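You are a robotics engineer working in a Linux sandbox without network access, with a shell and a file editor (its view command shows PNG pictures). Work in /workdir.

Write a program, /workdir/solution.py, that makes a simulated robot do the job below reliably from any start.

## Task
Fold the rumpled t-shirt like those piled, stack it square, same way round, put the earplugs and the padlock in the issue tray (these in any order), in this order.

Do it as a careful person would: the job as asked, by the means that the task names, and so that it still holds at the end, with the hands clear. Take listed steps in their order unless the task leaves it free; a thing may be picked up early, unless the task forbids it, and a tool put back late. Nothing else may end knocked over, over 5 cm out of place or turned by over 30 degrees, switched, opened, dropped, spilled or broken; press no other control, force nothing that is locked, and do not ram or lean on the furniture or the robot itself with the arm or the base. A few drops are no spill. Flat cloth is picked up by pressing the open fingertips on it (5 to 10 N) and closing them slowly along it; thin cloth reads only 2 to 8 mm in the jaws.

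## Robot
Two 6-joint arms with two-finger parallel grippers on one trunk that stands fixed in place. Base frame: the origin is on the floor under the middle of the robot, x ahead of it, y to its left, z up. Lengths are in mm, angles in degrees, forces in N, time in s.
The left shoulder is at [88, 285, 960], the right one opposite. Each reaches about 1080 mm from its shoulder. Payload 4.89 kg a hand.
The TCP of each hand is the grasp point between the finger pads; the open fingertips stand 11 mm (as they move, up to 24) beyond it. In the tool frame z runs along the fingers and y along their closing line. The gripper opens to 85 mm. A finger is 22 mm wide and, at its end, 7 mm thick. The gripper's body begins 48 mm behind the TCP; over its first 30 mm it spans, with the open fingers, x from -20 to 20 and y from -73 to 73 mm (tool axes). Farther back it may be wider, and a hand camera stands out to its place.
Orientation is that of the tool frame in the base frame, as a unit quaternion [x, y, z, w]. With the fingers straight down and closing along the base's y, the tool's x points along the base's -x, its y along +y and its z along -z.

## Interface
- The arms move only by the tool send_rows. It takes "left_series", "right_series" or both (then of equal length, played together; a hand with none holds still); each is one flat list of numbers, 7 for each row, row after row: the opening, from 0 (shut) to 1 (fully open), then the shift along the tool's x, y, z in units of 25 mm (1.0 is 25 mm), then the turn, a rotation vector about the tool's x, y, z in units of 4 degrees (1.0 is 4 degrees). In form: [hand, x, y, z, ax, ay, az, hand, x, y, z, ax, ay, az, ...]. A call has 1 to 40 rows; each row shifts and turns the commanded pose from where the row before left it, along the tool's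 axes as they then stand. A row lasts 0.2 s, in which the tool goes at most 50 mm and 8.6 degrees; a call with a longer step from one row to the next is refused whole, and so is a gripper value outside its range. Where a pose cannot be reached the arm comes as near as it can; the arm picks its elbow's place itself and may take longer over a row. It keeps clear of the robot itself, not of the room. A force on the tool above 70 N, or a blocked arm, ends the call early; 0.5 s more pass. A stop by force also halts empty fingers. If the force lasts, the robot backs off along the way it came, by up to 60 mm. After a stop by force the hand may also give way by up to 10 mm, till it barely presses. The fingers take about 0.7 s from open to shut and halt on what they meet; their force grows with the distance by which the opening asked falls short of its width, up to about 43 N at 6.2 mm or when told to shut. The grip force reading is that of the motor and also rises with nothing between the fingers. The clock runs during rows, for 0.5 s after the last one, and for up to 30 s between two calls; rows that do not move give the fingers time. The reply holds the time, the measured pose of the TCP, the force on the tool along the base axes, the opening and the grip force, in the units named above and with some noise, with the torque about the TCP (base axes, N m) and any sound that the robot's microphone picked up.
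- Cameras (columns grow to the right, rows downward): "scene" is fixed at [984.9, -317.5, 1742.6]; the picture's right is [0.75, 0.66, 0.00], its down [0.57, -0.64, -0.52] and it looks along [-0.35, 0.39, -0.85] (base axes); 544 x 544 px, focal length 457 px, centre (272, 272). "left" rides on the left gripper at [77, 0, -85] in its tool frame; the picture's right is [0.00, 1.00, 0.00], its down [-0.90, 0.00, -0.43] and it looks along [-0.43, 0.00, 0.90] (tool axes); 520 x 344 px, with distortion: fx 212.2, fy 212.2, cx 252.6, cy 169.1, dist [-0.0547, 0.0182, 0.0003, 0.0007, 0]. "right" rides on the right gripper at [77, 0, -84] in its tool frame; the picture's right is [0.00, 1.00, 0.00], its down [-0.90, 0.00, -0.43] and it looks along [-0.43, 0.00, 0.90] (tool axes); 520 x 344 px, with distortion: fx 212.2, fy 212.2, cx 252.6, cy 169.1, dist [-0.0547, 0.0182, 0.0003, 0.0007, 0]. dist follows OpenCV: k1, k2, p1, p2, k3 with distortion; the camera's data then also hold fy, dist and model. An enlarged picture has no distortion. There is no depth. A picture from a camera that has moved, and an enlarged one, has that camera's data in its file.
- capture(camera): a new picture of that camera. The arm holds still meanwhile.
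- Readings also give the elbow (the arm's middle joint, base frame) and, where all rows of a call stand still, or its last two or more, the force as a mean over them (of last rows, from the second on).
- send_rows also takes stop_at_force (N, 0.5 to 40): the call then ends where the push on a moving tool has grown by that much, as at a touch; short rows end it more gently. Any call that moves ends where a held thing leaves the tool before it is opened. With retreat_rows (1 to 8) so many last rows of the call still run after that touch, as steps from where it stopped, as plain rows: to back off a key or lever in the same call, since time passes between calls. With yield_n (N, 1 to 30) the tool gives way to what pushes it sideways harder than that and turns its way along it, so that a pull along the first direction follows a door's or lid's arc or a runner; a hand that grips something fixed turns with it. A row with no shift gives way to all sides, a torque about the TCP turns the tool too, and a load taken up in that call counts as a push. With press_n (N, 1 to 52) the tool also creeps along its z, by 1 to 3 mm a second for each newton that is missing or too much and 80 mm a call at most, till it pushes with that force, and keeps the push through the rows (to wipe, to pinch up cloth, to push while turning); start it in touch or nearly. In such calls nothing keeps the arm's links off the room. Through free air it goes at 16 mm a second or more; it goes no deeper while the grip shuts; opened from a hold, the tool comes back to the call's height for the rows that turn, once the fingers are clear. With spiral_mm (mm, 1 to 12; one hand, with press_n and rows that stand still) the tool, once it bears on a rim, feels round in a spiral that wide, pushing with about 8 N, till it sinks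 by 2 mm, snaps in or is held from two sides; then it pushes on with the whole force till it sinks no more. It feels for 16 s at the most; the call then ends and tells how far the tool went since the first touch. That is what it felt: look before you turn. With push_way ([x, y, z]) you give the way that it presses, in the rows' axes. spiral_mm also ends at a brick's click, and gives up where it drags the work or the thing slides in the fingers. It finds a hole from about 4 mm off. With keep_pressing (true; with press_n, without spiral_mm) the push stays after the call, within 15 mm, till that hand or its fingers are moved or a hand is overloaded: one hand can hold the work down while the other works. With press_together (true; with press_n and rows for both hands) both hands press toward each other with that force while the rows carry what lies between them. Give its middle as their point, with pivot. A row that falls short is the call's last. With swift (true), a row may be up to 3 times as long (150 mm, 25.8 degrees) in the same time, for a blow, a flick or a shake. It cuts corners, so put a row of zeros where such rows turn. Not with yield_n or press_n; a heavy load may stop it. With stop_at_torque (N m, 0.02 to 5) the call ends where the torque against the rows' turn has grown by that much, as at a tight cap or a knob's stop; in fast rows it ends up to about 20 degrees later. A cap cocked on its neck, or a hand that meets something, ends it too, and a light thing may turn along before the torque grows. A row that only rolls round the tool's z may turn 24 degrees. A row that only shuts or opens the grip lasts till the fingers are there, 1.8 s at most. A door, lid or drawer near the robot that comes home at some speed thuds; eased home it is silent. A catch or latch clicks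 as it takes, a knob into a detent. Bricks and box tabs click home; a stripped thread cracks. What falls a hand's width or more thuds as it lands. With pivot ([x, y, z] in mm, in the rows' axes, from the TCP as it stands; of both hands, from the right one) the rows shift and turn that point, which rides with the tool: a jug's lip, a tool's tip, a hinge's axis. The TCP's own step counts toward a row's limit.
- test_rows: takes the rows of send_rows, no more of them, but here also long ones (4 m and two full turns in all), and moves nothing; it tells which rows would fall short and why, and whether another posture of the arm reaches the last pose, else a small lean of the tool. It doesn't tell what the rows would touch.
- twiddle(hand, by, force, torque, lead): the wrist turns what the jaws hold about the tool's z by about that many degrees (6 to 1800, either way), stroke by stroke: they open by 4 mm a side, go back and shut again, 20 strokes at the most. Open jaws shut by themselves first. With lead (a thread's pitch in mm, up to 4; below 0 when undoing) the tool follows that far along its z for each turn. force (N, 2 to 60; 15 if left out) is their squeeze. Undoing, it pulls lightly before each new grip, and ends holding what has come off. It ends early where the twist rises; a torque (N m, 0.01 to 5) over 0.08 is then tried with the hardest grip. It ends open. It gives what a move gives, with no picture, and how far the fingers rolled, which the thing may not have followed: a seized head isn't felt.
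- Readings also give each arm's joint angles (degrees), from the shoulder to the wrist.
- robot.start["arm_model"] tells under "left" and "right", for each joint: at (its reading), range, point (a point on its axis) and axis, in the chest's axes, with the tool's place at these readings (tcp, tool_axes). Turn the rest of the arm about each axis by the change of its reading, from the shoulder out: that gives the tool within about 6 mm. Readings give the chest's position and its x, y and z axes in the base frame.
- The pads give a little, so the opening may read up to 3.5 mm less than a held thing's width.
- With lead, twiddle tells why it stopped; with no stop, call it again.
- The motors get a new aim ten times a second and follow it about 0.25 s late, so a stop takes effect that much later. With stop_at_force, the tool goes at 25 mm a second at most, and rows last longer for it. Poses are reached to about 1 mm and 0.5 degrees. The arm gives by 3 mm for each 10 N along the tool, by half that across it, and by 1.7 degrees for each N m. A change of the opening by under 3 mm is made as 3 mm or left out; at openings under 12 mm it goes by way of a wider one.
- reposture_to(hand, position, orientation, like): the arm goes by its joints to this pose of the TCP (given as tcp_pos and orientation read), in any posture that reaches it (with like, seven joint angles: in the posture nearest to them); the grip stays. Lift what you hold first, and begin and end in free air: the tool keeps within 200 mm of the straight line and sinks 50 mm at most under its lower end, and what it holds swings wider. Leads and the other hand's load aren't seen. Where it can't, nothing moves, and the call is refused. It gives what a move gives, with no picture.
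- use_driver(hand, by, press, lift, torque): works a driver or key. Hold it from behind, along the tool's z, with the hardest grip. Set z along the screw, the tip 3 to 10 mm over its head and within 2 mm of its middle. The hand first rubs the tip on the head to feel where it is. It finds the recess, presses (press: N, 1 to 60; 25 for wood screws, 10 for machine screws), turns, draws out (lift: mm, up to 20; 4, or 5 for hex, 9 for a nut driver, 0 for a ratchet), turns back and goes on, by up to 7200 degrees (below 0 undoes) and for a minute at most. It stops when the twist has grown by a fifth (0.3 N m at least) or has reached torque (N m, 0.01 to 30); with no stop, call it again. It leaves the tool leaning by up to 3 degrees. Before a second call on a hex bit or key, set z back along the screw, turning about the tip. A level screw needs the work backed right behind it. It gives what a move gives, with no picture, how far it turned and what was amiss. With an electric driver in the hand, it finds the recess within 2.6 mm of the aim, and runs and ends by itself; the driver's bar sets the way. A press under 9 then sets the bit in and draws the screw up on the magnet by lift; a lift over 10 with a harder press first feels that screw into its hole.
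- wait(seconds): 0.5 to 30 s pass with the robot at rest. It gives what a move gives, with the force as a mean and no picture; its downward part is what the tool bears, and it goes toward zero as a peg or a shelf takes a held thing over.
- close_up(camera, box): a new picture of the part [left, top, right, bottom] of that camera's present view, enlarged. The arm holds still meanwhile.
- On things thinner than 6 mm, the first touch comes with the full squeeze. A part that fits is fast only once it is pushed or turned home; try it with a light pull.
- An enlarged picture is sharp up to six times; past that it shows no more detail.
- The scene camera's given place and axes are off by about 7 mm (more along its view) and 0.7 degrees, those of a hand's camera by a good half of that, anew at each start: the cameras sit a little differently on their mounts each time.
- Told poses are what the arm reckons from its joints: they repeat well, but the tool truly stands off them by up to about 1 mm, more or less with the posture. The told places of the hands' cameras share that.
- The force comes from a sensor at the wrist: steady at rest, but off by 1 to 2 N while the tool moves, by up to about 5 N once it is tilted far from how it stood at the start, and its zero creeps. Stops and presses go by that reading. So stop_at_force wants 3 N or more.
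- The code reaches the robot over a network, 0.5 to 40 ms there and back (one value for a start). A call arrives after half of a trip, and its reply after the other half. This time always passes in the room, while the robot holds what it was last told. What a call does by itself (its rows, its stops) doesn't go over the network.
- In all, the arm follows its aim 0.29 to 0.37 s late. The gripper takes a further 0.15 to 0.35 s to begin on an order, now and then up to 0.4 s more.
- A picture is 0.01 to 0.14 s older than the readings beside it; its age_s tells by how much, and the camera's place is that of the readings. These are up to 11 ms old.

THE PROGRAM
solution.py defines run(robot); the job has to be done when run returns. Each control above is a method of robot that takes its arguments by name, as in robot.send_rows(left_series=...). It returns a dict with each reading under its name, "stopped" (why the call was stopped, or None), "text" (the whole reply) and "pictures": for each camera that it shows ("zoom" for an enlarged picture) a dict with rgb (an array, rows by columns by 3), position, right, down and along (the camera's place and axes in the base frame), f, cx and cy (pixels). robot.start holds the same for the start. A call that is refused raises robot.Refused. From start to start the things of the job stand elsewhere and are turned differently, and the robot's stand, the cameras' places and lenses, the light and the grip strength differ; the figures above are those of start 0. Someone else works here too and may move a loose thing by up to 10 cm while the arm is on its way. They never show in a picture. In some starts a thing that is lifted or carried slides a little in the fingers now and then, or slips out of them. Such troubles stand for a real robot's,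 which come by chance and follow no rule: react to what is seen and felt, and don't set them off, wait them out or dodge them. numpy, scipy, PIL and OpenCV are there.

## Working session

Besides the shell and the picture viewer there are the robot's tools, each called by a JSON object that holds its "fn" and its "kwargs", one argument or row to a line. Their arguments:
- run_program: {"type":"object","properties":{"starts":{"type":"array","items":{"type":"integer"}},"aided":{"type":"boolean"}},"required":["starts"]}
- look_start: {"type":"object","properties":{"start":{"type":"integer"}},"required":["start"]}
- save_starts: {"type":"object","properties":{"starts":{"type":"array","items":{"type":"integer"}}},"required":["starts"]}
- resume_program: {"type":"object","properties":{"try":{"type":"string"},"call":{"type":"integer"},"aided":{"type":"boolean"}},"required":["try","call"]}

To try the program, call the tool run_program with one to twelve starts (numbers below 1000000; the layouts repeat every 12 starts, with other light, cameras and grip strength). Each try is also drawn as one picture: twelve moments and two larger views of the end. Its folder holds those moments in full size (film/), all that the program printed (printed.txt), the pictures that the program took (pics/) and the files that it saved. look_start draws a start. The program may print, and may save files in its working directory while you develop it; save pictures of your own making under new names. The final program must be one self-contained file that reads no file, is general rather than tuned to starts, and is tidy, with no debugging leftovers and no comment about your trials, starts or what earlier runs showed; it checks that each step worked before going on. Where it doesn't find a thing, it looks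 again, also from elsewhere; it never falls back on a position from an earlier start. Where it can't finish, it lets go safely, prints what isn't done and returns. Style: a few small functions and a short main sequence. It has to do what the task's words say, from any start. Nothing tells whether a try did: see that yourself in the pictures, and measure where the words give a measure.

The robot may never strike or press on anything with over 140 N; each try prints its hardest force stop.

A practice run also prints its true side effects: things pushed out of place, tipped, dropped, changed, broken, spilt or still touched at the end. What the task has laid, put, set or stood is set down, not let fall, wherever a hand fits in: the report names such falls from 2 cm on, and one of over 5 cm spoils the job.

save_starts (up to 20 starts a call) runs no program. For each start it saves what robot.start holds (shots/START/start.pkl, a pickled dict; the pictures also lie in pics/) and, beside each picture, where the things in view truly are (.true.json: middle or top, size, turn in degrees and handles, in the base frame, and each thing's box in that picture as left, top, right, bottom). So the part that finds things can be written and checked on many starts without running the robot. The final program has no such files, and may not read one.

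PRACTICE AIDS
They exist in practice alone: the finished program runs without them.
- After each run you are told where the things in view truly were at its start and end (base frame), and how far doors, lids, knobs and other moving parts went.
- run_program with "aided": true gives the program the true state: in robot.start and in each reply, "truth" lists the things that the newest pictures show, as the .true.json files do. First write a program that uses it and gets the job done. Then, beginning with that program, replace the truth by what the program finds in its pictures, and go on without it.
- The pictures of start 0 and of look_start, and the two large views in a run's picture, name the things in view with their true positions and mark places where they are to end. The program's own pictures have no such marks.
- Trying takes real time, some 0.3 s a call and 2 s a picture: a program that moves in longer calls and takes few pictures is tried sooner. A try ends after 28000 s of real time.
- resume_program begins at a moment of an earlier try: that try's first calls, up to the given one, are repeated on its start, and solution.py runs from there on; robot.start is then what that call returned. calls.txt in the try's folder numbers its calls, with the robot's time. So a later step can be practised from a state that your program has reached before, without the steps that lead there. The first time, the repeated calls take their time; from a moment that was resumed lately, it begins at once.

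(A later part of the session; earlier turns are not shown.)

View /workdir/pics/t.png

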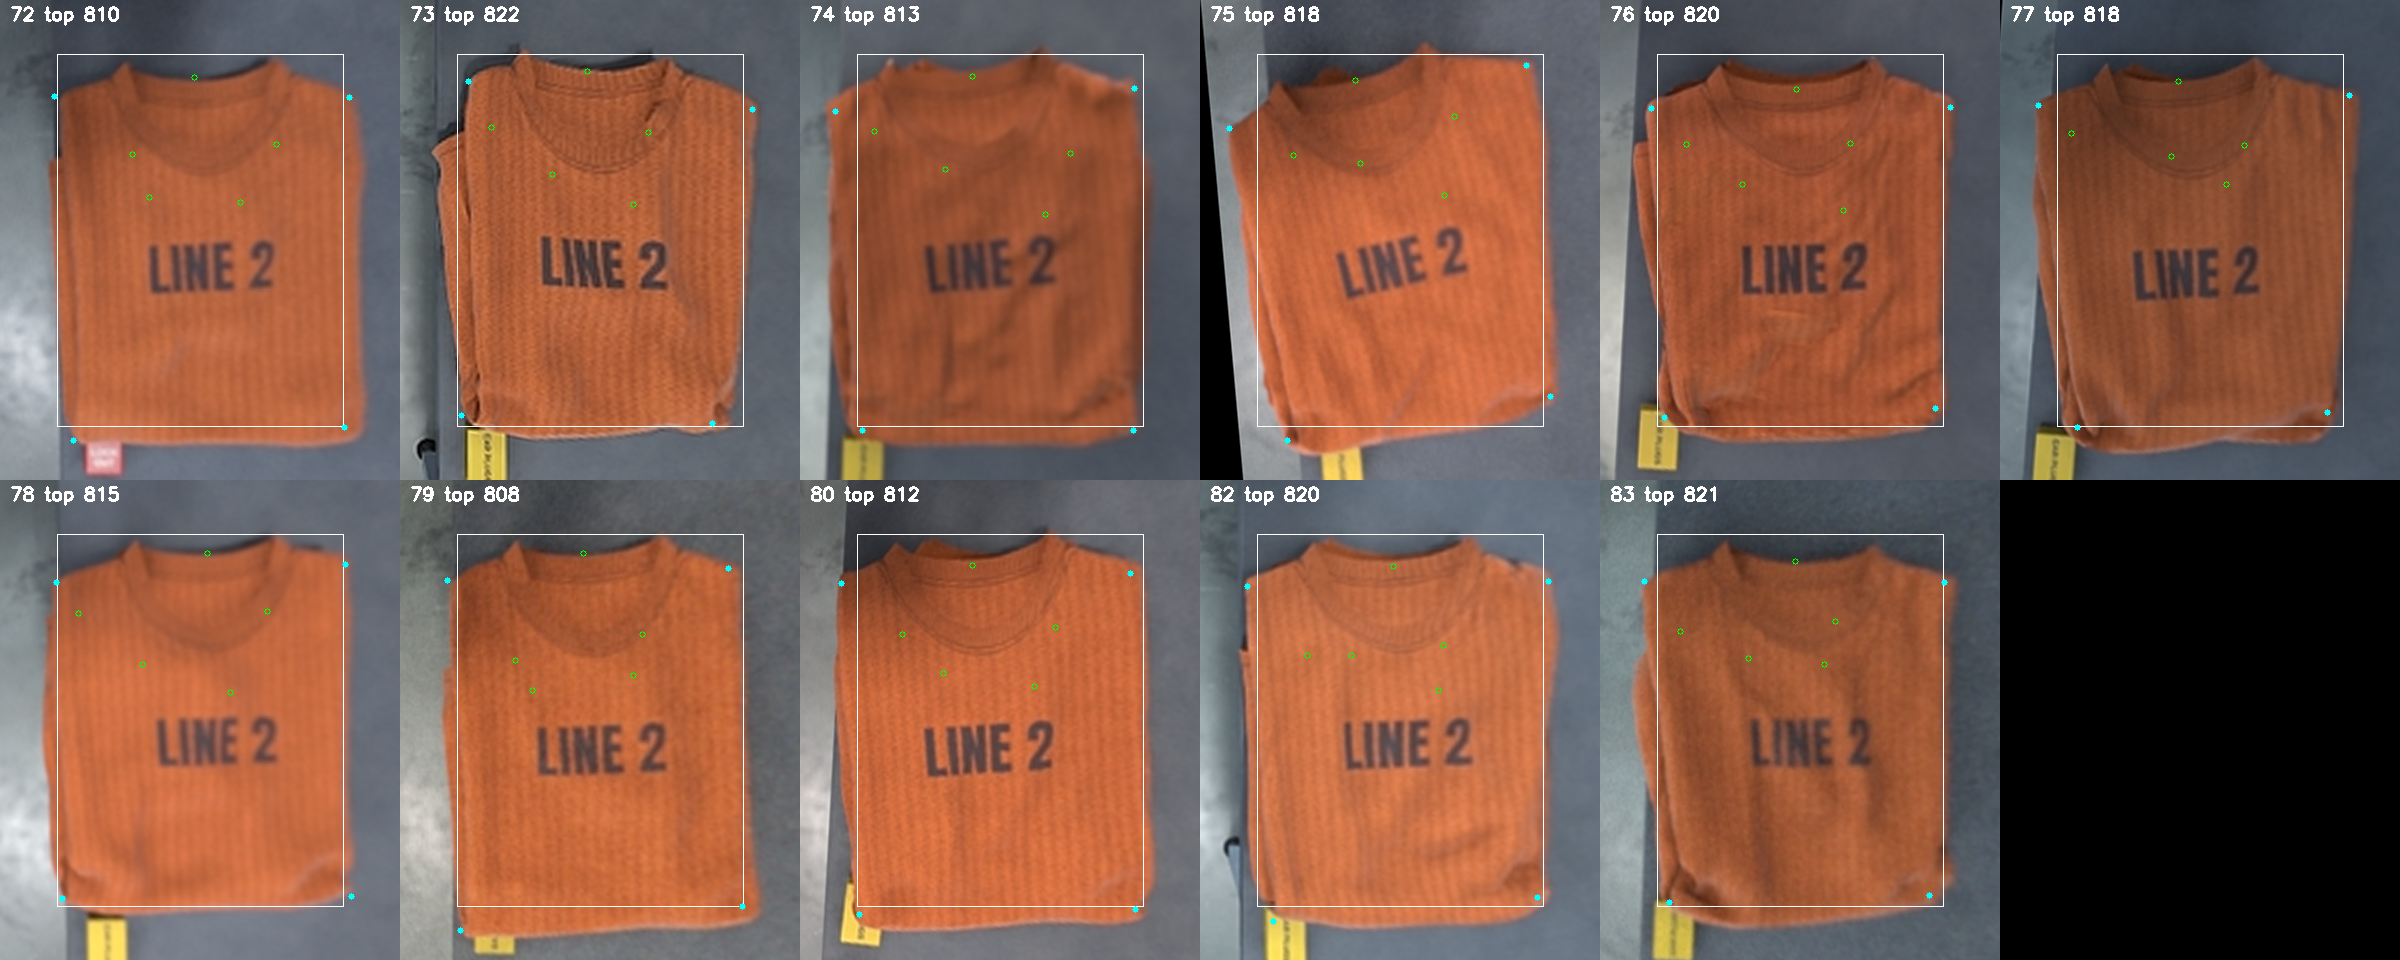

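View /workdir/runs/023_start78/film.png

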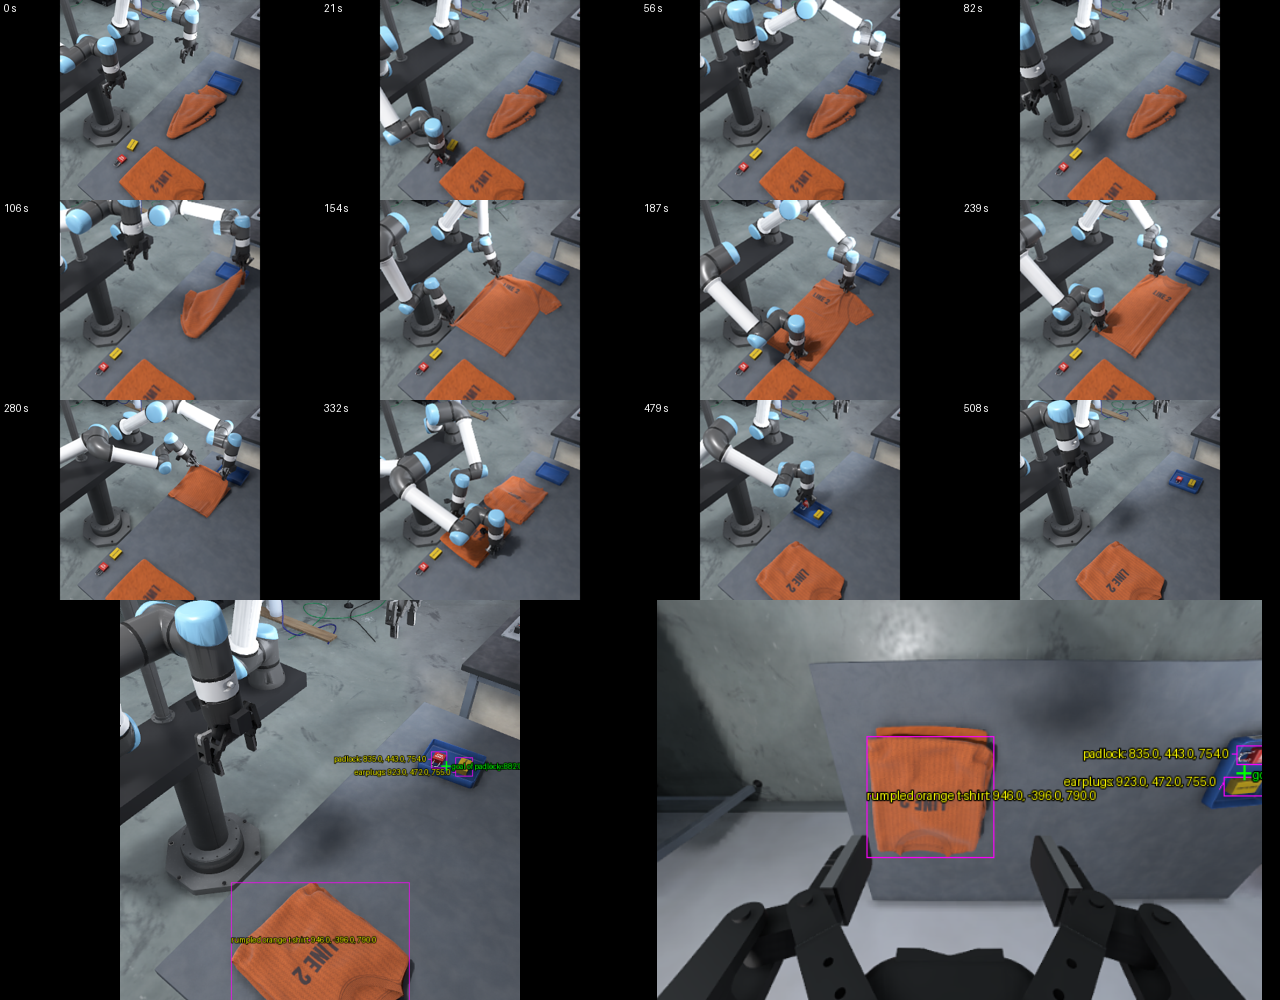

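```bash
cd /workdir; python3 dev/fin.py 023 home 6 - 1.0; sed -n '/== (stack/,/== (fill/p' runs/023_start78/log.txt | cut -c1-200;  sed -n '/strip (/,/== (return/p' runs/023_start75/log.txt | cut -c1-200
```

```text
72 top 809.0 open 0.32 neck [161.  -2.] corners [[145, -142], [-198, -130], [-189, 144], [138, 154]] hem [[87, -64], [95, 81]] low slab [15. -5.] 0.0
73 top 821.0 open 0.3 neck [169. -19.] corners [[-178, -151], [-182, 106], [133, 147], [160, -140]] hem [[111, -123], [109, 42]] low slab [ 23. -19.] 6.0
74 top 813.0 open 0.32 neck [163. -26.] corners [[-188, -141], [-190, 131], [151, 135], [131, -165]] hem [[108, -129], [87, 70]] low slab [-4.  3.] 6.0
75 top 817.0 open 0.31 neck [162. -42.] corners [[115, -170], [-198, -118], [-157, 146], [173, 129]] hem [[88, -105], [124, 57]] low slab [ 4. -2.] 2.0
76 top 820.0 open 0.29 neck [151. -11.] corners [[133, -159], [-172, -153], [-172, 118], [129, 142]] hem [[97, -125], [95, 42]] low slab [18. -4.] 1.0
77 top 819.0 open 0.31 neck [155. -25.] corners [[-189, -119], [-172, 131], [146, 149], [127, -165]] hem [[98, -134], [94, 44]] low slab [26. -8.] 6.0
78 top 815.0 open 0.31 neck [167.   8.] corners [[-175, -137], [-174, 155], [158, 147], [138, -143]] hem [[106, -121], [111, 69]] low slab [-15.  -6.] 4.0
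79 top 809.0 open 0.32 neck [165. -19.] corners [[-209, -147], [-185, 137], [150, 125], [139, -158]] hem [[58, -91], [83, 39]] low slab [20. -6.] 4.0
80 top 811.0 open 0.31 neck [153. -32.] corners [[-193, -150], [-190, 128], [146, 126], [133, -166]] hem [[83, -103], [92, 51]] low slab [10. -4.] 5.0
82 top 819.0 open 0.31 neck [155.  -5.] corners [[137, -153], [-201, -131], [-176, 137], [139, 151]] hem [[69, -92], [79, 44]] low slab [2. 1.] 0.0
83 top 822.0 open 0.31 neck [160.  -1.] corners [[143, -153], [-169, -140], [-174, 128], [139, 148]] hem [[91, -120], [101, 39]] low slab [ 13. -11.] 4.0
#163 t=293.6 w=2786 == (stack)
    packet own [[650, 81, 741], [844, 80, 741], [733, 270, 741], [821, 233, 745]] neck [812, 387, 742] open 0.32 top 795.0 corners [[660, 372, 751], [639, 54, 764], [928, 31, 751], [944, 366, 761]]
#168 t=296.5 w=2792 packet (centre=([789., 212.]), yaw=85.6, length=(370.0), width=(296.0))
#171 t=299.4 w=2798 pile (centre=([ 961., -489.]), yaw=-2.4, length=346.5, width=282.6)
#174 t=310.2 w=2813 dragged | l [689, 380, 1255] F[0, 2, 0] w85.3 g0.0 | r [884, -218, 785] F[1, -7, 10] w86.4 g5.1
  stopped: stopped in row 3 (right hand): the held thing left the tool; the commanded pose is now the measured one
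#178 t=314.0 w=2819 pile (centre=([ 916., -225.]), yaw=-2.4, length=347.6, width=287.1)
    staged pile [930, -226, 769] -93.0
    staged pile0 [946, -239, 749] -96.0
#182 t=324.2 w=2837 squeezed | l [894, -69, 773] F[0, 7, 0] w25.1 g0.7 | r [881, -376, 772] F[0, -5, 0] w25.9 g0.7
#183 t=331.7 w=2857 turned | l [605, -200, 772] F[-5, 1, 1] w25.1 g0.2 | r [908, -212, 774] F[6, -1, -1] w25.9 g0.0
#187 t=337.0 w=2868 pile (centre=([ 757., -169.]), yaw=89.1, length=357.6, width=279.2)
    turned pile [757, -169, 769] -1.0
    turned pile0 [764, -153, 749] -4.0
#187 t=337.0 w=2868 across ([628.  97.] [929.  74.] 302)
#190 t=344.8 w=2934 touch | l [660, 55, 774] F[0, 0, 2] w42.9 g0.2 | r [890, 38, 773] F[0, 1, 2] w42.9 g0.4
#191 t=347.9 w=2982 shut | l [663, 54, 771] F[-1, 1, 6] w1.9 g39.0 | r [890, 38, 772] F[-2, 0, 7] w4.1 g39.0
#192 t=354.3 w=3078 slid | l [636, -338, 822] F[1, 1, -1] w1.9 g39.3 | r [873, -340, 821] F[-1, 1, 0] w4.1 g39.0
#197 t=361.3 w=3115 pile (centre=([ 765., -178.]), yaw=90.0, length=389.9, width=303.9)
    stacked own [[636, -61, 786], [825, -63, 786], [699, -113, 797], [787, -143, 791]] neck [766, -4, 781] open 0.32 top 815.0 corners [[904, -17, 798], [615, -30, 795], [615, -346, 795], [904, -349, 
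    stacked pile [756, -170, 769] -1.0
    stacked pile0 [764, -153, 749] -4.0
#198 t=361.3 w=3116 == (return_pile)
#202 t=371.9 w=3165 squeezed | l [604, -192, 770] F[-7, 0, 1] w25.7 g0.1 | r [911, -198, 774] F[5, 0, -1] w25.7 g0.1
#203 t=379.4 w=3318 turned | l [896, -96, 774] F[-2, 6, 1] w25.9 g0.9 | r [874, -402, 774] F[-1, -4, 2] w25.7 g0.1
#207 t=384.3 w=3336 pile (centre=([ 908., -248.]), yaw=-4.5, length=383.2, width=314.9)
#211 t=396.9 w=3390 pushed | l [689, 381, 1250] F[0, 0, 1] w85.3 g0.0 | r [910, -237, 769] F[-2, 7, 11] w74.5 g5.9
  stopped: stopped in row 1 (right hand): the held thing left the tool; the commanded pose is now the measured one
#216 t=403.2 w=3412 pile (centre=([ 895., -388.]), yaw=-5.5, length=382.8, width=314.4)
#220 t=412.0 w=3438 pushed | l [690, 380, 1256] F[0, 1, 1] w85.3 g0.2 | r [775, -375, 784] F[-4, 0, 3] w72.1 g0.9
#224 t=415.7 w=3456 pile (centre=([ 955., -393.]), yaw=-5.0, length=409.5, width=313.9)
    home own [[1086, -286, 786], [1071, -475, 786], [1031, -346, 798], [994, -431, 791]] neck [1133, -420, 781] open 0.31 top 815.0 corners [[808, -240, 795], [779, -531, 789], [1110, -558, 797], [112
    home pile [968, -395, 769] -96.0
    home pile0 [954, -387, 749] -92.0
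#225 t=415.7 w=3457 == (fill_tray)
#142 t=256.6 w=2490 strip (centre=([738.,  96.]), yaw=89.1, length=(673.8), width=(284.0))
#142 t=256.6 w=2490 across ([598. 105.] [877. 101.] 279)
#145 t=264.9 w=2542 touch | l [817, 62, 768] F[0, 0, 1] w42.8 g0.1 | r [655, 64, 768] F[-1, -1, 4] w42.4 g0.4
#146 t=267.9 w=2590 shut | l [818, 80, 768] F[1, 0, 8] w2.0 g32.8 | r [656, 83, 769] F[-1, -2, 7] w4.4 g32.8
#147 t=271.8 w=2659 carried | l [820, 341, 883] F[0, 0, 0] w2.0 g33.1 | r [661, 342, 884] F[0, -2, 1] w4.4 g32.7
    hang3 own [[618, 100, 744], [770, 81, 741], [688, 312, 741], [768, 290, 744]] neck [728, 430, 742] open 0.28 top 881.0
#149 t=276.3 w=2728 carried | l [815, 22, 780] F[0, 1, 0] w2.0 g33.3 | r [656, 23, 781] F[0, 0, 2] w4.4 g33.3
#151 t=279.0 w=2760 == (park_items)
#163 t=286.2 w=2778 == (stack)
    packet own [[622, 58, 742], [770, 44, 741], [693, 262, 741], [773, 237, 744]] neck [736, 373, 742] open 0.3 top 797.0 corners [[604, 359, 759], [555, 54, 742], [853, 27, 751], [892, 350, 749]]
#168 t=289.1 w=2784 packet (centre=([735., 195.]), yaw=83.6, length=(370.8), width=(288.0))
#171 t=292.9 w=2790 pile (centre=([ 919., -495.]), yaw=4.0, length=355.3, width=289.8)
#174 t=303.5 w=2809 dragged | l [688, 382, 1255] F[0, 0, 0] w85.2 g0.0 | r [835, -240, 785] F[2, -6, 10] w86.0 g1.4
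#177 t=306.6 w=2817 pile (centre=([ 864., -241.]), yaw=4.7, length=355.7, width=291.3)
    staged pile [871, -239, 767] -86.0
    staged pile0 [888, -241, 749] -89.0
#181 t=316.9 w=2830 squeezed | l [820, -89, 772] F[-1, 6, 1] w25.2 g0.1 | r [848, -394, 772] F[1, -5, 0] w25.2 g1.1
#182 t=324.4 w=2846 turned | l [536, -213, 773] F[-4, 1, -1] w25.2 g0.1 | r [840, -240, 774] F[7, -1, -2] w25.2 g0.1
#186 t=330.6 w=2860 pile (centre=([ 696., -195.]), yaw=86.6, length=364.7, width=283.7)
    turned pile [691, -193, 769] -5.0
    turned pile0 [702, -177, 749] -8.0
#186 t=330.6 w=2860 across ([577.  84.] [860.  53.] 285)
#189 t=338.5 w=2924 touch | l [609, 40, 778] F[0, 0, 2] w42.4 g0.8 | r [822, 20, 772] F[-1, 0, 3] w42.4 g0.3
#190 t=340.9 w=2963 shut | l [610, 40, 777] F[-1, 1, 5] w5.2 g32.0 | r [823, 19, 769] F[-1, -1, 7] w2.0 g33.4
#191 t=347.6 w=3077 slid | l [575, -361, 821] F[0, 1, 0] w4.8 g32.7 | r [795, -375, 821] F[0, 1, -1] w2.0 g32.4
#196 t=354.7 w=3122 pile (centre=([ 708., -202.]), yaw=90.0, length=414.0, width=290.0)
    stacked own [[592, -100, 788], [756, -75, 784], [658, -113, 784], [739, -153, 794]] neck [661, -30, 781] open 0.31 top 818.0 corners [[832, -30, 798], [531, -67, 782], [561, -383, 795], [827, -362
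    stacked pile [691, -193, 769] -5.0
    stacked pile0 [702, -177, 749] -8.0
#197 t=354.7 w=3122 == (return_pile)
```

View /workdir/pics/t.png

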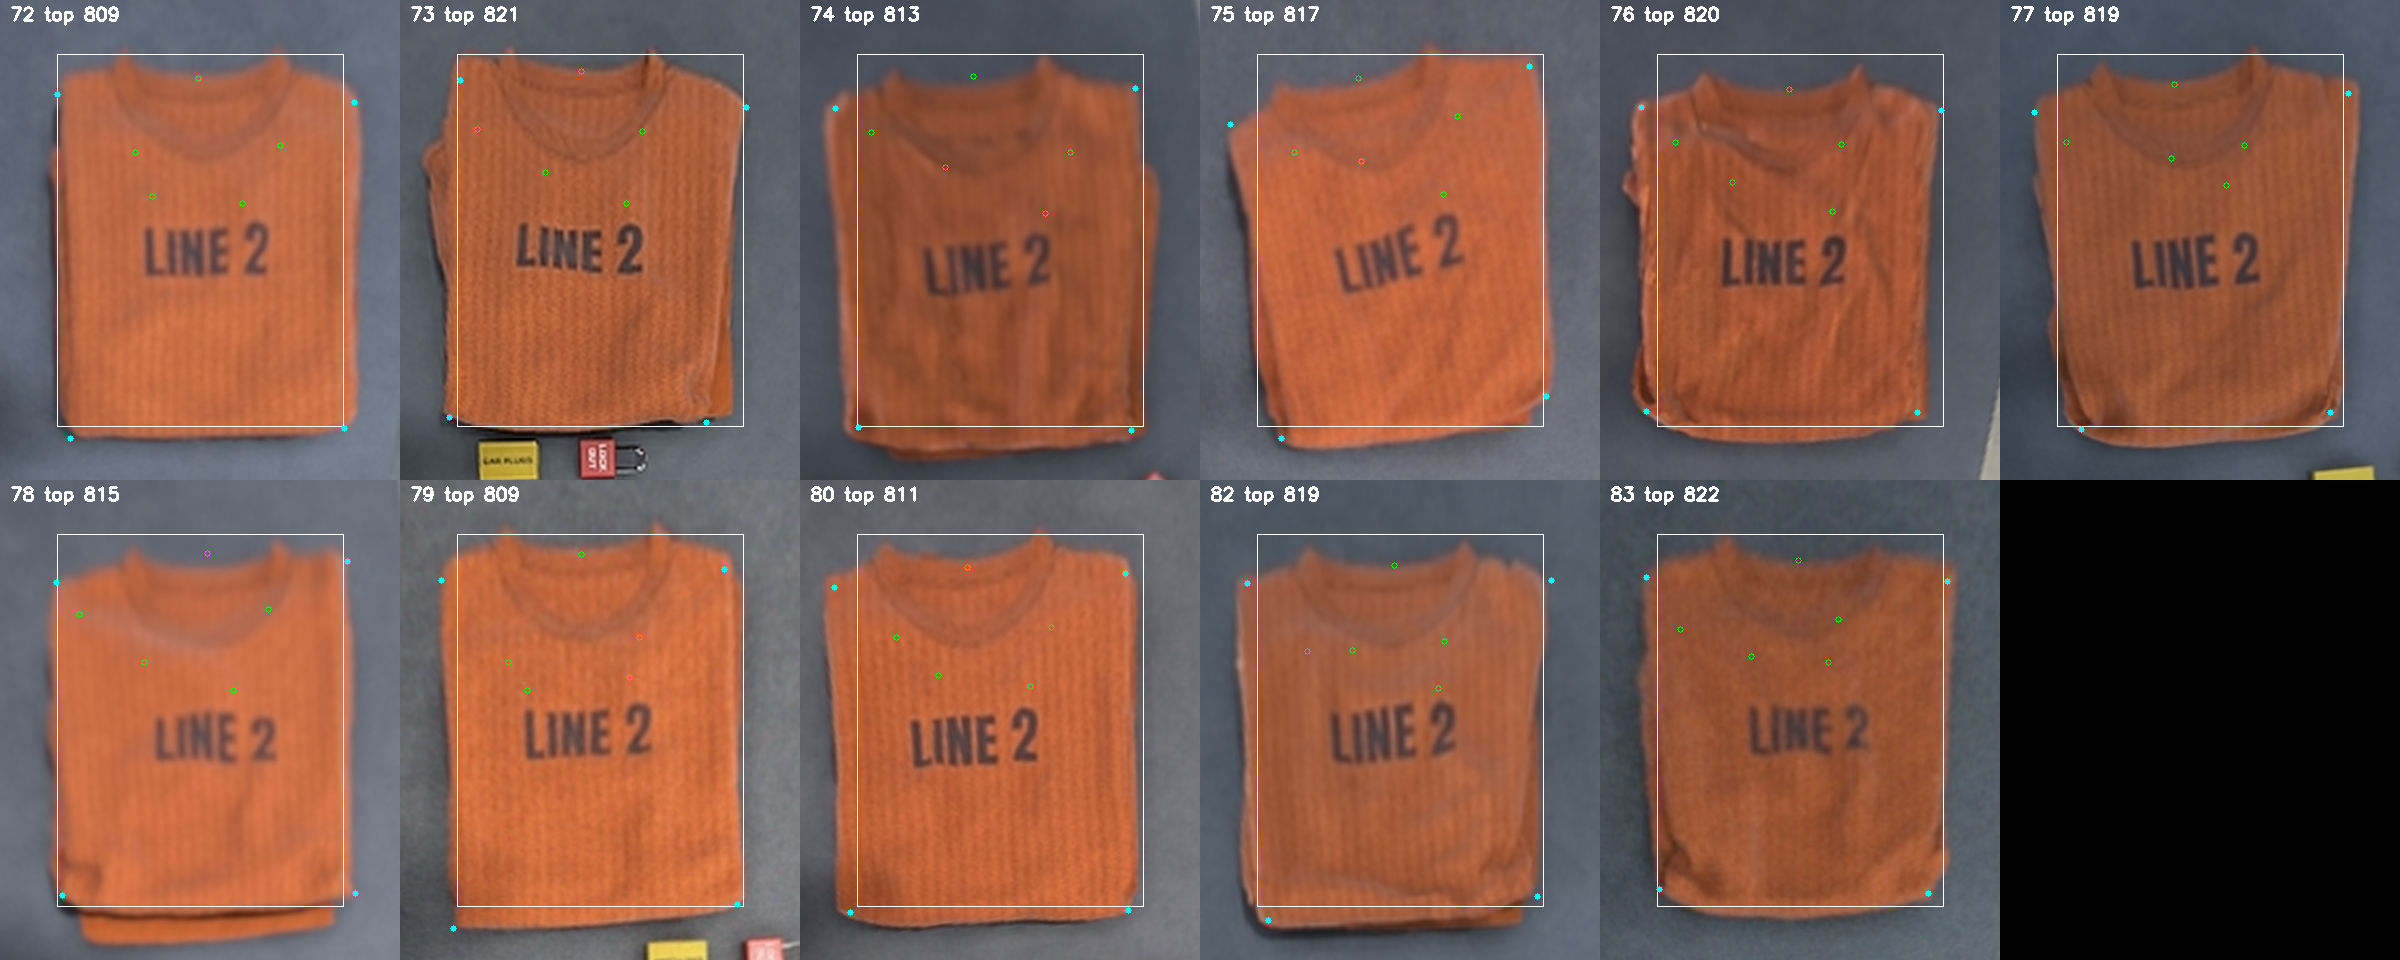

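```bash
cd /workdir; ls; wc -l src/*.py dev/*.py; cat build.sh; cat src/a_geo.py src/b_see.py
```

```text
__pycache__
build.sh
dev
pics
runs
shots
solution.py
src
start0
    90 src/a_geo.py
   147 src/b_see.py
   170 src/c_move.py
   199 src/d_things.py
   196 src/e_shirt.py
    63 src/z_dev.py
    20 dev/clr.py
    15 dev/col.py
    14 dev/dry.py
    32 dev/e1.py
    75 dev/e2.py
    37 dev/e3.py
    23 dev/e4.py
    89 dev/e5.py
     5 dev/ed.py
    25 dev/fake.py
    27 dev/fin.py
    22 dev/heap.py
    97 dev/lib0.py
   143 dev/lib1.py
   192 dev/lib2.py
    19 dev/mos.py
    16 dev/nums.py
    14 dev/p1.py
    15 dev/sc.py
    15 dev/show.py
    27 dev/st.py
    16 dev/stage.py
    15 dev/stagepics.py
    16 dev/tab.py
    39 dev/vis.py
  1873 total
#!/bin/bash
cd /workdir; for f in src/a_geo.py src/b_see.py src/c_move.py src/d_things.py src/e_shirt.py; do python3 -c "import sys;print(open('$f').read().strip()+'\n\n')"; done > /tmp/body.py
if [ "$1" = final ]; then grep -v '#dev$' /tmp/body.py | python3 -c "import sys;print(sys.stdin.read().strip())" > solution.py; else cat /tmp/body.py $1 src/z_dev.py > solution.py; fi
python3 -m py_compile solution.py && wc -l solution.py
"""Fold a rumpled t-shirt, stack it on the pile, and put the earplugs and the padlock in the tray."""
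import re
from typing import NamedTuple

import cv2
import numpy as np
from scipy import ndimage
from scipy.spatial.transform import Rotation as Rot

HANDS = ("left", "right")
SIDES = {"left": 1, "right": -1}
TABLE = 740.0  # height of the table top
TABLE_LENGTH = 1400
DOWN = Rot.from_quat([0, 1, 0, 0])


class Failed(Exception):
    """A step could not be done."""


# ---------------------------------------------------------------- geometry

def vec(*parts):
    return np.hstack(parts).astype(float)


def size(v):
    return float(np.linalg.norm(v))


def way(degrees):
    return vec(np.cos(np.radians(degrees)), np.sin(np.radians(degrees)))


def angle(v):
    return float(np.degrees(np.arctan2(v[1], v[0])))


def wrap(degrees, period=180):
    return (degrees + period / 2) % period - period / 2


class Box(NamedTuple):
    """A rectangle on the table; its length lies along yaw."""
    centre: np.ndarray
    yaw: float
    length: float
    width: float

    def at(self, along, across=0.0):
        return self.centre + along * way(self.yaw) + across * way(self.yaw + 90)

    def corners(self):
        return np.array([self.at(a * self.length / 2, b * self.width / 2) for a in (-1, 1) for b in (-1, 1)])

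    def local(self, points):
        return (points - self.centre) @ np.array([way(self.yaw), way(self.yaw + 90)]).T


def tilting(tilt, toward):
    return Rot.from_rotvec(np.radians(np.array(tilt))[..., None] * vec(way(toward - 90), 0))


def aim(yaw=0.0, tilt=0.0, toward=None):
    """Fingers down and closing across yaw, their tips tilted toward a direction."""
    return tilting(tilt, yaw if toward is None else toward) * Rot.from_euler("z", yaw, degrees=True) * DOWN


def arm_root(hand):
    return vec(60, 420 if hand == "left" else -420, 960)


def heading(hand, point):
    return angle(point[:2] - arm_root(hand)[:2])


def leaned(hand, point, turn, toward=None):
    """The turn, tilted just as far as the arm needs to reach the point."""
    turns = tilting(np.arange(86.0), heading(hand, point) if toward is None else toward) * turn
    fingers = turns.apply([0, 0, 1])
    wrist = point - 242 * fingers - arm_root(hand)
    swing = np.arctan2(wrist[:, 1], wrist[:, 0])
    swing += np.sign(arm_root(hand)[1]) * np.arcsin(134 / np.hypot(wrist[:, 0], wrist[:, 1]))
    normal = np.stack([-np.sin(swing), np.cos(swing), 0 * swing], 1)
    link = np.cross(fingers, normal)
    wrist -= 100 * link / np.linalg.norm(link, axis=1, keepdims=True)
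    stretch = np.sqrt((wrist ** 2).sum(1) - (wrist * normal).sum(1) ** 2)
    return turns[int(np.argmin(np.maximum(stretch, 795)))]


# ---------------------------------------------------------------- seeing

CELL = 2
GRID = np.stack(np.meshgrid(np.arange(440, 1400, CELL), np.arange(-900, 960, CELL), indexing="ij"), -1).astype(float)
X, Y = GRID[..., 0], GRID[..., 1]


def balanced(rgb):
    """The colours without the camera's cast: what is nearly grey becomes grey."""
    rgb = rgb.astype(np.float32) + 1
    red, blue = rgb[..., 0], rgb[..., 2]
    greys = rgb[(red < 1.3 * blue) & (blue < 1.8 * red) & (red > 40) & (rgb.max(2) < 245)]
    return rgb / np.median(greys / greys.mean(1, keepdims=True), axis=0) if len(greys) > 500 else rgb


def top_view(picture, z):
    """The picture laid onto the level plane at height z; zero where it does not see."""
    rays = np.dstack([GRID, np.full_like(X, z)]) - picture["position"]
    depth = np.maximum(rays @ picture["along"], 1)
    x, y = rays @ picture["right"] / depth, rays @ picture["down"] / depth
    if picture.get("dist") is not None:
        k1, k2, p1, p2, k3 = picture["dist"]
        r2 = np.minimum(x * x + y * y, 4)
        k = 1 + k1 * r2 + k2 * r2 ** 2 + k3 * r2 ** 3
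        x, y = x * k + 2 * p1 * x * y + p2 * (r2 + 2 * x * x), y * k + p1 * (r2 + 2 * y * y) + 2 * p2 * x * y
    column = picture["cx"] - 0.5 + picture["f"] * x
    row = picture["cy"] - 0.5 + picture.get("fy", picture["f"]) * y
    return cv2.remap(balanced(picture["rgb"]), column.astype(np.float32), row.astype(np.float32), cv2.INTER_LINEAR)


def mosaic(pictures, z):
    """One top view in which each place is taken from the camera nearest to it."""
    views = np.array([top_view(p, z) for p in pictures], np.float32)
    nearest = np.argmin([abs(Y - p["position"][1]) for p in pictures], axis=0)
    return cv2.GaussianBlur(np.take_along_axis(views, nearest[None, ..., None], 0)[0], (0, 0), 0.8)


def coloured(view, colour):
    red, green, blue = np.moveaxis(view, 2, 0)
    if colour == "blue":
        return (blue - red > 0.3 * blue + 4) & (blue - green > 0.15 * blue)
    low, high, least = {"red": (-0.4, 0.2, 0.2), "orange": (0.21, 0.5, 0.42), "yellow": (0.62, 1.1, 0.48)}[colour]
    warmth = red - blue
    return (warmth > least * red + 6) & (green - blue > low * warmth) & (green - blue < high * warmth)


def blobs(mask, least):
    """The patches of the mask that cover at least so many mm2, largest first."""
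    labels, _ = ndimage.label(ndimage.binary_opening(mask, iterations=2))
    areas = np.bincount(labels.ravel())[1:] * CELL ** 2
    return [ndimage.binary_fill_holes(labels == i + 1) for i in np.argsort(-areas) if areas[i] >= least]


def box_of(mask, near=0.0):
    """The least rectangle round the mask, with the yaw of its longer side taken close to near."""
    centre, (a, b), yaw = cv2.minAreaRect(GRID[mask].astype(np.float32))
    return Box(vec(centre), near + wrap(yaw + 90 * (b > a) - near), max(a, b) + CELL, min(a, b) + CELL)


def strip_of(mask):
    """The rectangle of folded cloth that lies lengthwise to the left, judged by its long sides."""
    columns = np.flatnonzero(mask.any(0) & (Y[0] > Y[mask].min() + 40) & (Y[0] < Y[mask].max() - 70))
    near, far = np.array([X[mask[:, j], j][[0, -1]] for j in columns]).T
    slope, middle = np.polyfit(Y[0, columns], (near + far) / 2, 1)
    frame = Box(vec(middle, 0), angle((slope, 1)), 0, 0)
    low, high = np.percentile(frame.local(GRID[mask])[:, 0], (0.3, 99.7))
    return Box(frame.at((low + high) / 2), frame.yaw, high - low + 2 * CELL, np.median(far - near) + CELL)


def long_axis(mask):
    """The mask's middle and the direction, to the left, in which it is longest."""
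    axis = np.linalg.eigh(np.cov(GRID[mask].T))[1][:, 1]
    return Box(GRID[mask].mean(0), angle(axis) % 180, 0, 0)


def step_strength(pictures, axis, region):
    """For each place along an axis, how clear a straight step between greys crosses the region there."""
    view = mosaic(pictures, TABLE)
    grey = (view.min(2) > 0) & (view.max(2) < 1.45 * view.min(2))
    region = region & ndimage.binary_erosion(grey, iterations=8)
    slope = ndimage.gaussian_filter(np.gradient(np.log(view + 10), axis=axis), (1 + 4 * axis, 5 - 4 * axis, 0))
    strength = (np.sqrt(np.linalg.norm(slope, axis=2)) * region).sum(1 - axis) / np.maximum(region.sum(1 - axis), 60)
    return np.maximum(strength - ndimage.percentile_filter(strength, 35, 25), 0)


def find_table(pictures, scene, pile):
    """The x of the table's front edge and the y of its right end, which lie beyond the pile."""
    xs, ys, (near, right) = X[:, 0], Y[0], pile.corners().min(0)
    roughly = ndimage.maximum_filter(step_strength([scene], 0, abs(Y) < 550), 21)
    front = xs[np.argmax(step_strength(pictures, 0, abs(Y) < 550) * roughly * (xs < near))]
    steps = ndimage.gaussian_filter1d(np.sqrt(step_strength(pictures, 1, (X > front + 10) & (X < front + 330))), 3)
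    apart = TABLE_LENGTH // CELL
    return float(front), float(ys[np.argmax((steps[:-apart] + steps[apart:]) * (ys[:-apart] < right - 30))])


def find_pile(pictures, last=None, region=True):
    """The pile's outline, its yaw toward the collar: the squarest patch of cloth, or that nearest its last place."""
    patches = blobs(coloured(mosaic(pictures, TABLE + 24), "orange") & region, 60000)
    boxes = [box_of(patch, last.yaw if last else 0) for patch in patches]
    fills = [patch.sum() * CELL ** 2 / (box.length * box.width) for patch, box in zip(patches, boxes)]
    boxes = [(size(box.centre - last.centre) if last else -fill, box) for box, fill in zip(boxes, fills) if fill > 0.78]
    return min(boxes, key=lambda pair: pair[0])[1] if boxes else None


def find_tray(pictures):
    patches = blobs(coloured(mosaic(pictures, TABLE + 30), "blue") & (X < 1200), 12000)
    return next((box for box in map(box_of, patches) if 170 < box.length < 250 and 120 < box.width < 200), None)


def find_item(pictures, colour, region):
    """The outline of the thing of that colour, its length toward the padlock's shackle."""
    view = mosaic(pictures, TABLE + 20)
    patches = blobs(ndimage.binary_closing(coloured(view, colour), iterations=2) & region, 500)
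    box = next((box for box in map(box_of, patches) if box.length < 90 and box.width > 17), None)
    if box is None or colour != "red":
        return box
    grey = np.log(mosaic(pictures, TABLE + 11).mean(2) + 10)
    bare = (view.min(2) > 0) & ~ndimage.binary_dilation(view[..., 0] > 1.4 * view[..., 2], iterations=3)
    busy = np.hypot(*np.gradient(grey)) * bare

    def shackle(turn):
        along, across = np.moveaxis(box._replace(yaw=box.yaw + turn).local(GRID), 2, 0)
        return np.percentile(busy[(along > 26) & (along < 54) & (abs(across) < 17)], 60)

    return box._replace(yaw=box.yaw + max((0, 90, 180, 270), key=shackle))


def ends(mask, point, direction):
    """The two ends of the longest stretch of a line that lies in the mask."""
    steps = np.arange(-900.0, 900.0)
    cells = (point + steps[:, None] * direction - GRID[0, 0]) / CELL
    labels, count = ndimage.label(ndimage.binary_closing(ndimage.map_coordinates(mask, cells.T, order=0), np.ones(25)))
    if not count:
        raise Failed("the shirt is not where it was laid")
    steps = steps[labels == 1 + np.argmax(np.bincount(labels)[1:])]
    return point + steps[0] * direction, point + steps[-1] * direction


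def far_edge(mask, low, high):
    """A point on the mask's far edge between two y, and the edge's direction to the left."""
    points = np.array([(X[mask[:, j], j].max() + 1, Y[0, j]) for j in np.flatnonzero(mask.any(0)) if low < Y[0, j] < high])
    if len(points) < 60:
        raise Failed("the shirt shows no straight edge")
    dx, dy, x, y = cv2.fitLine(points.astype(np.float32), cv2.DIST_WELSCH, 5, 0.01, 0.01).ravel()
    return vec(x, y), vec(dx, dy) * np.sign(dy)
```

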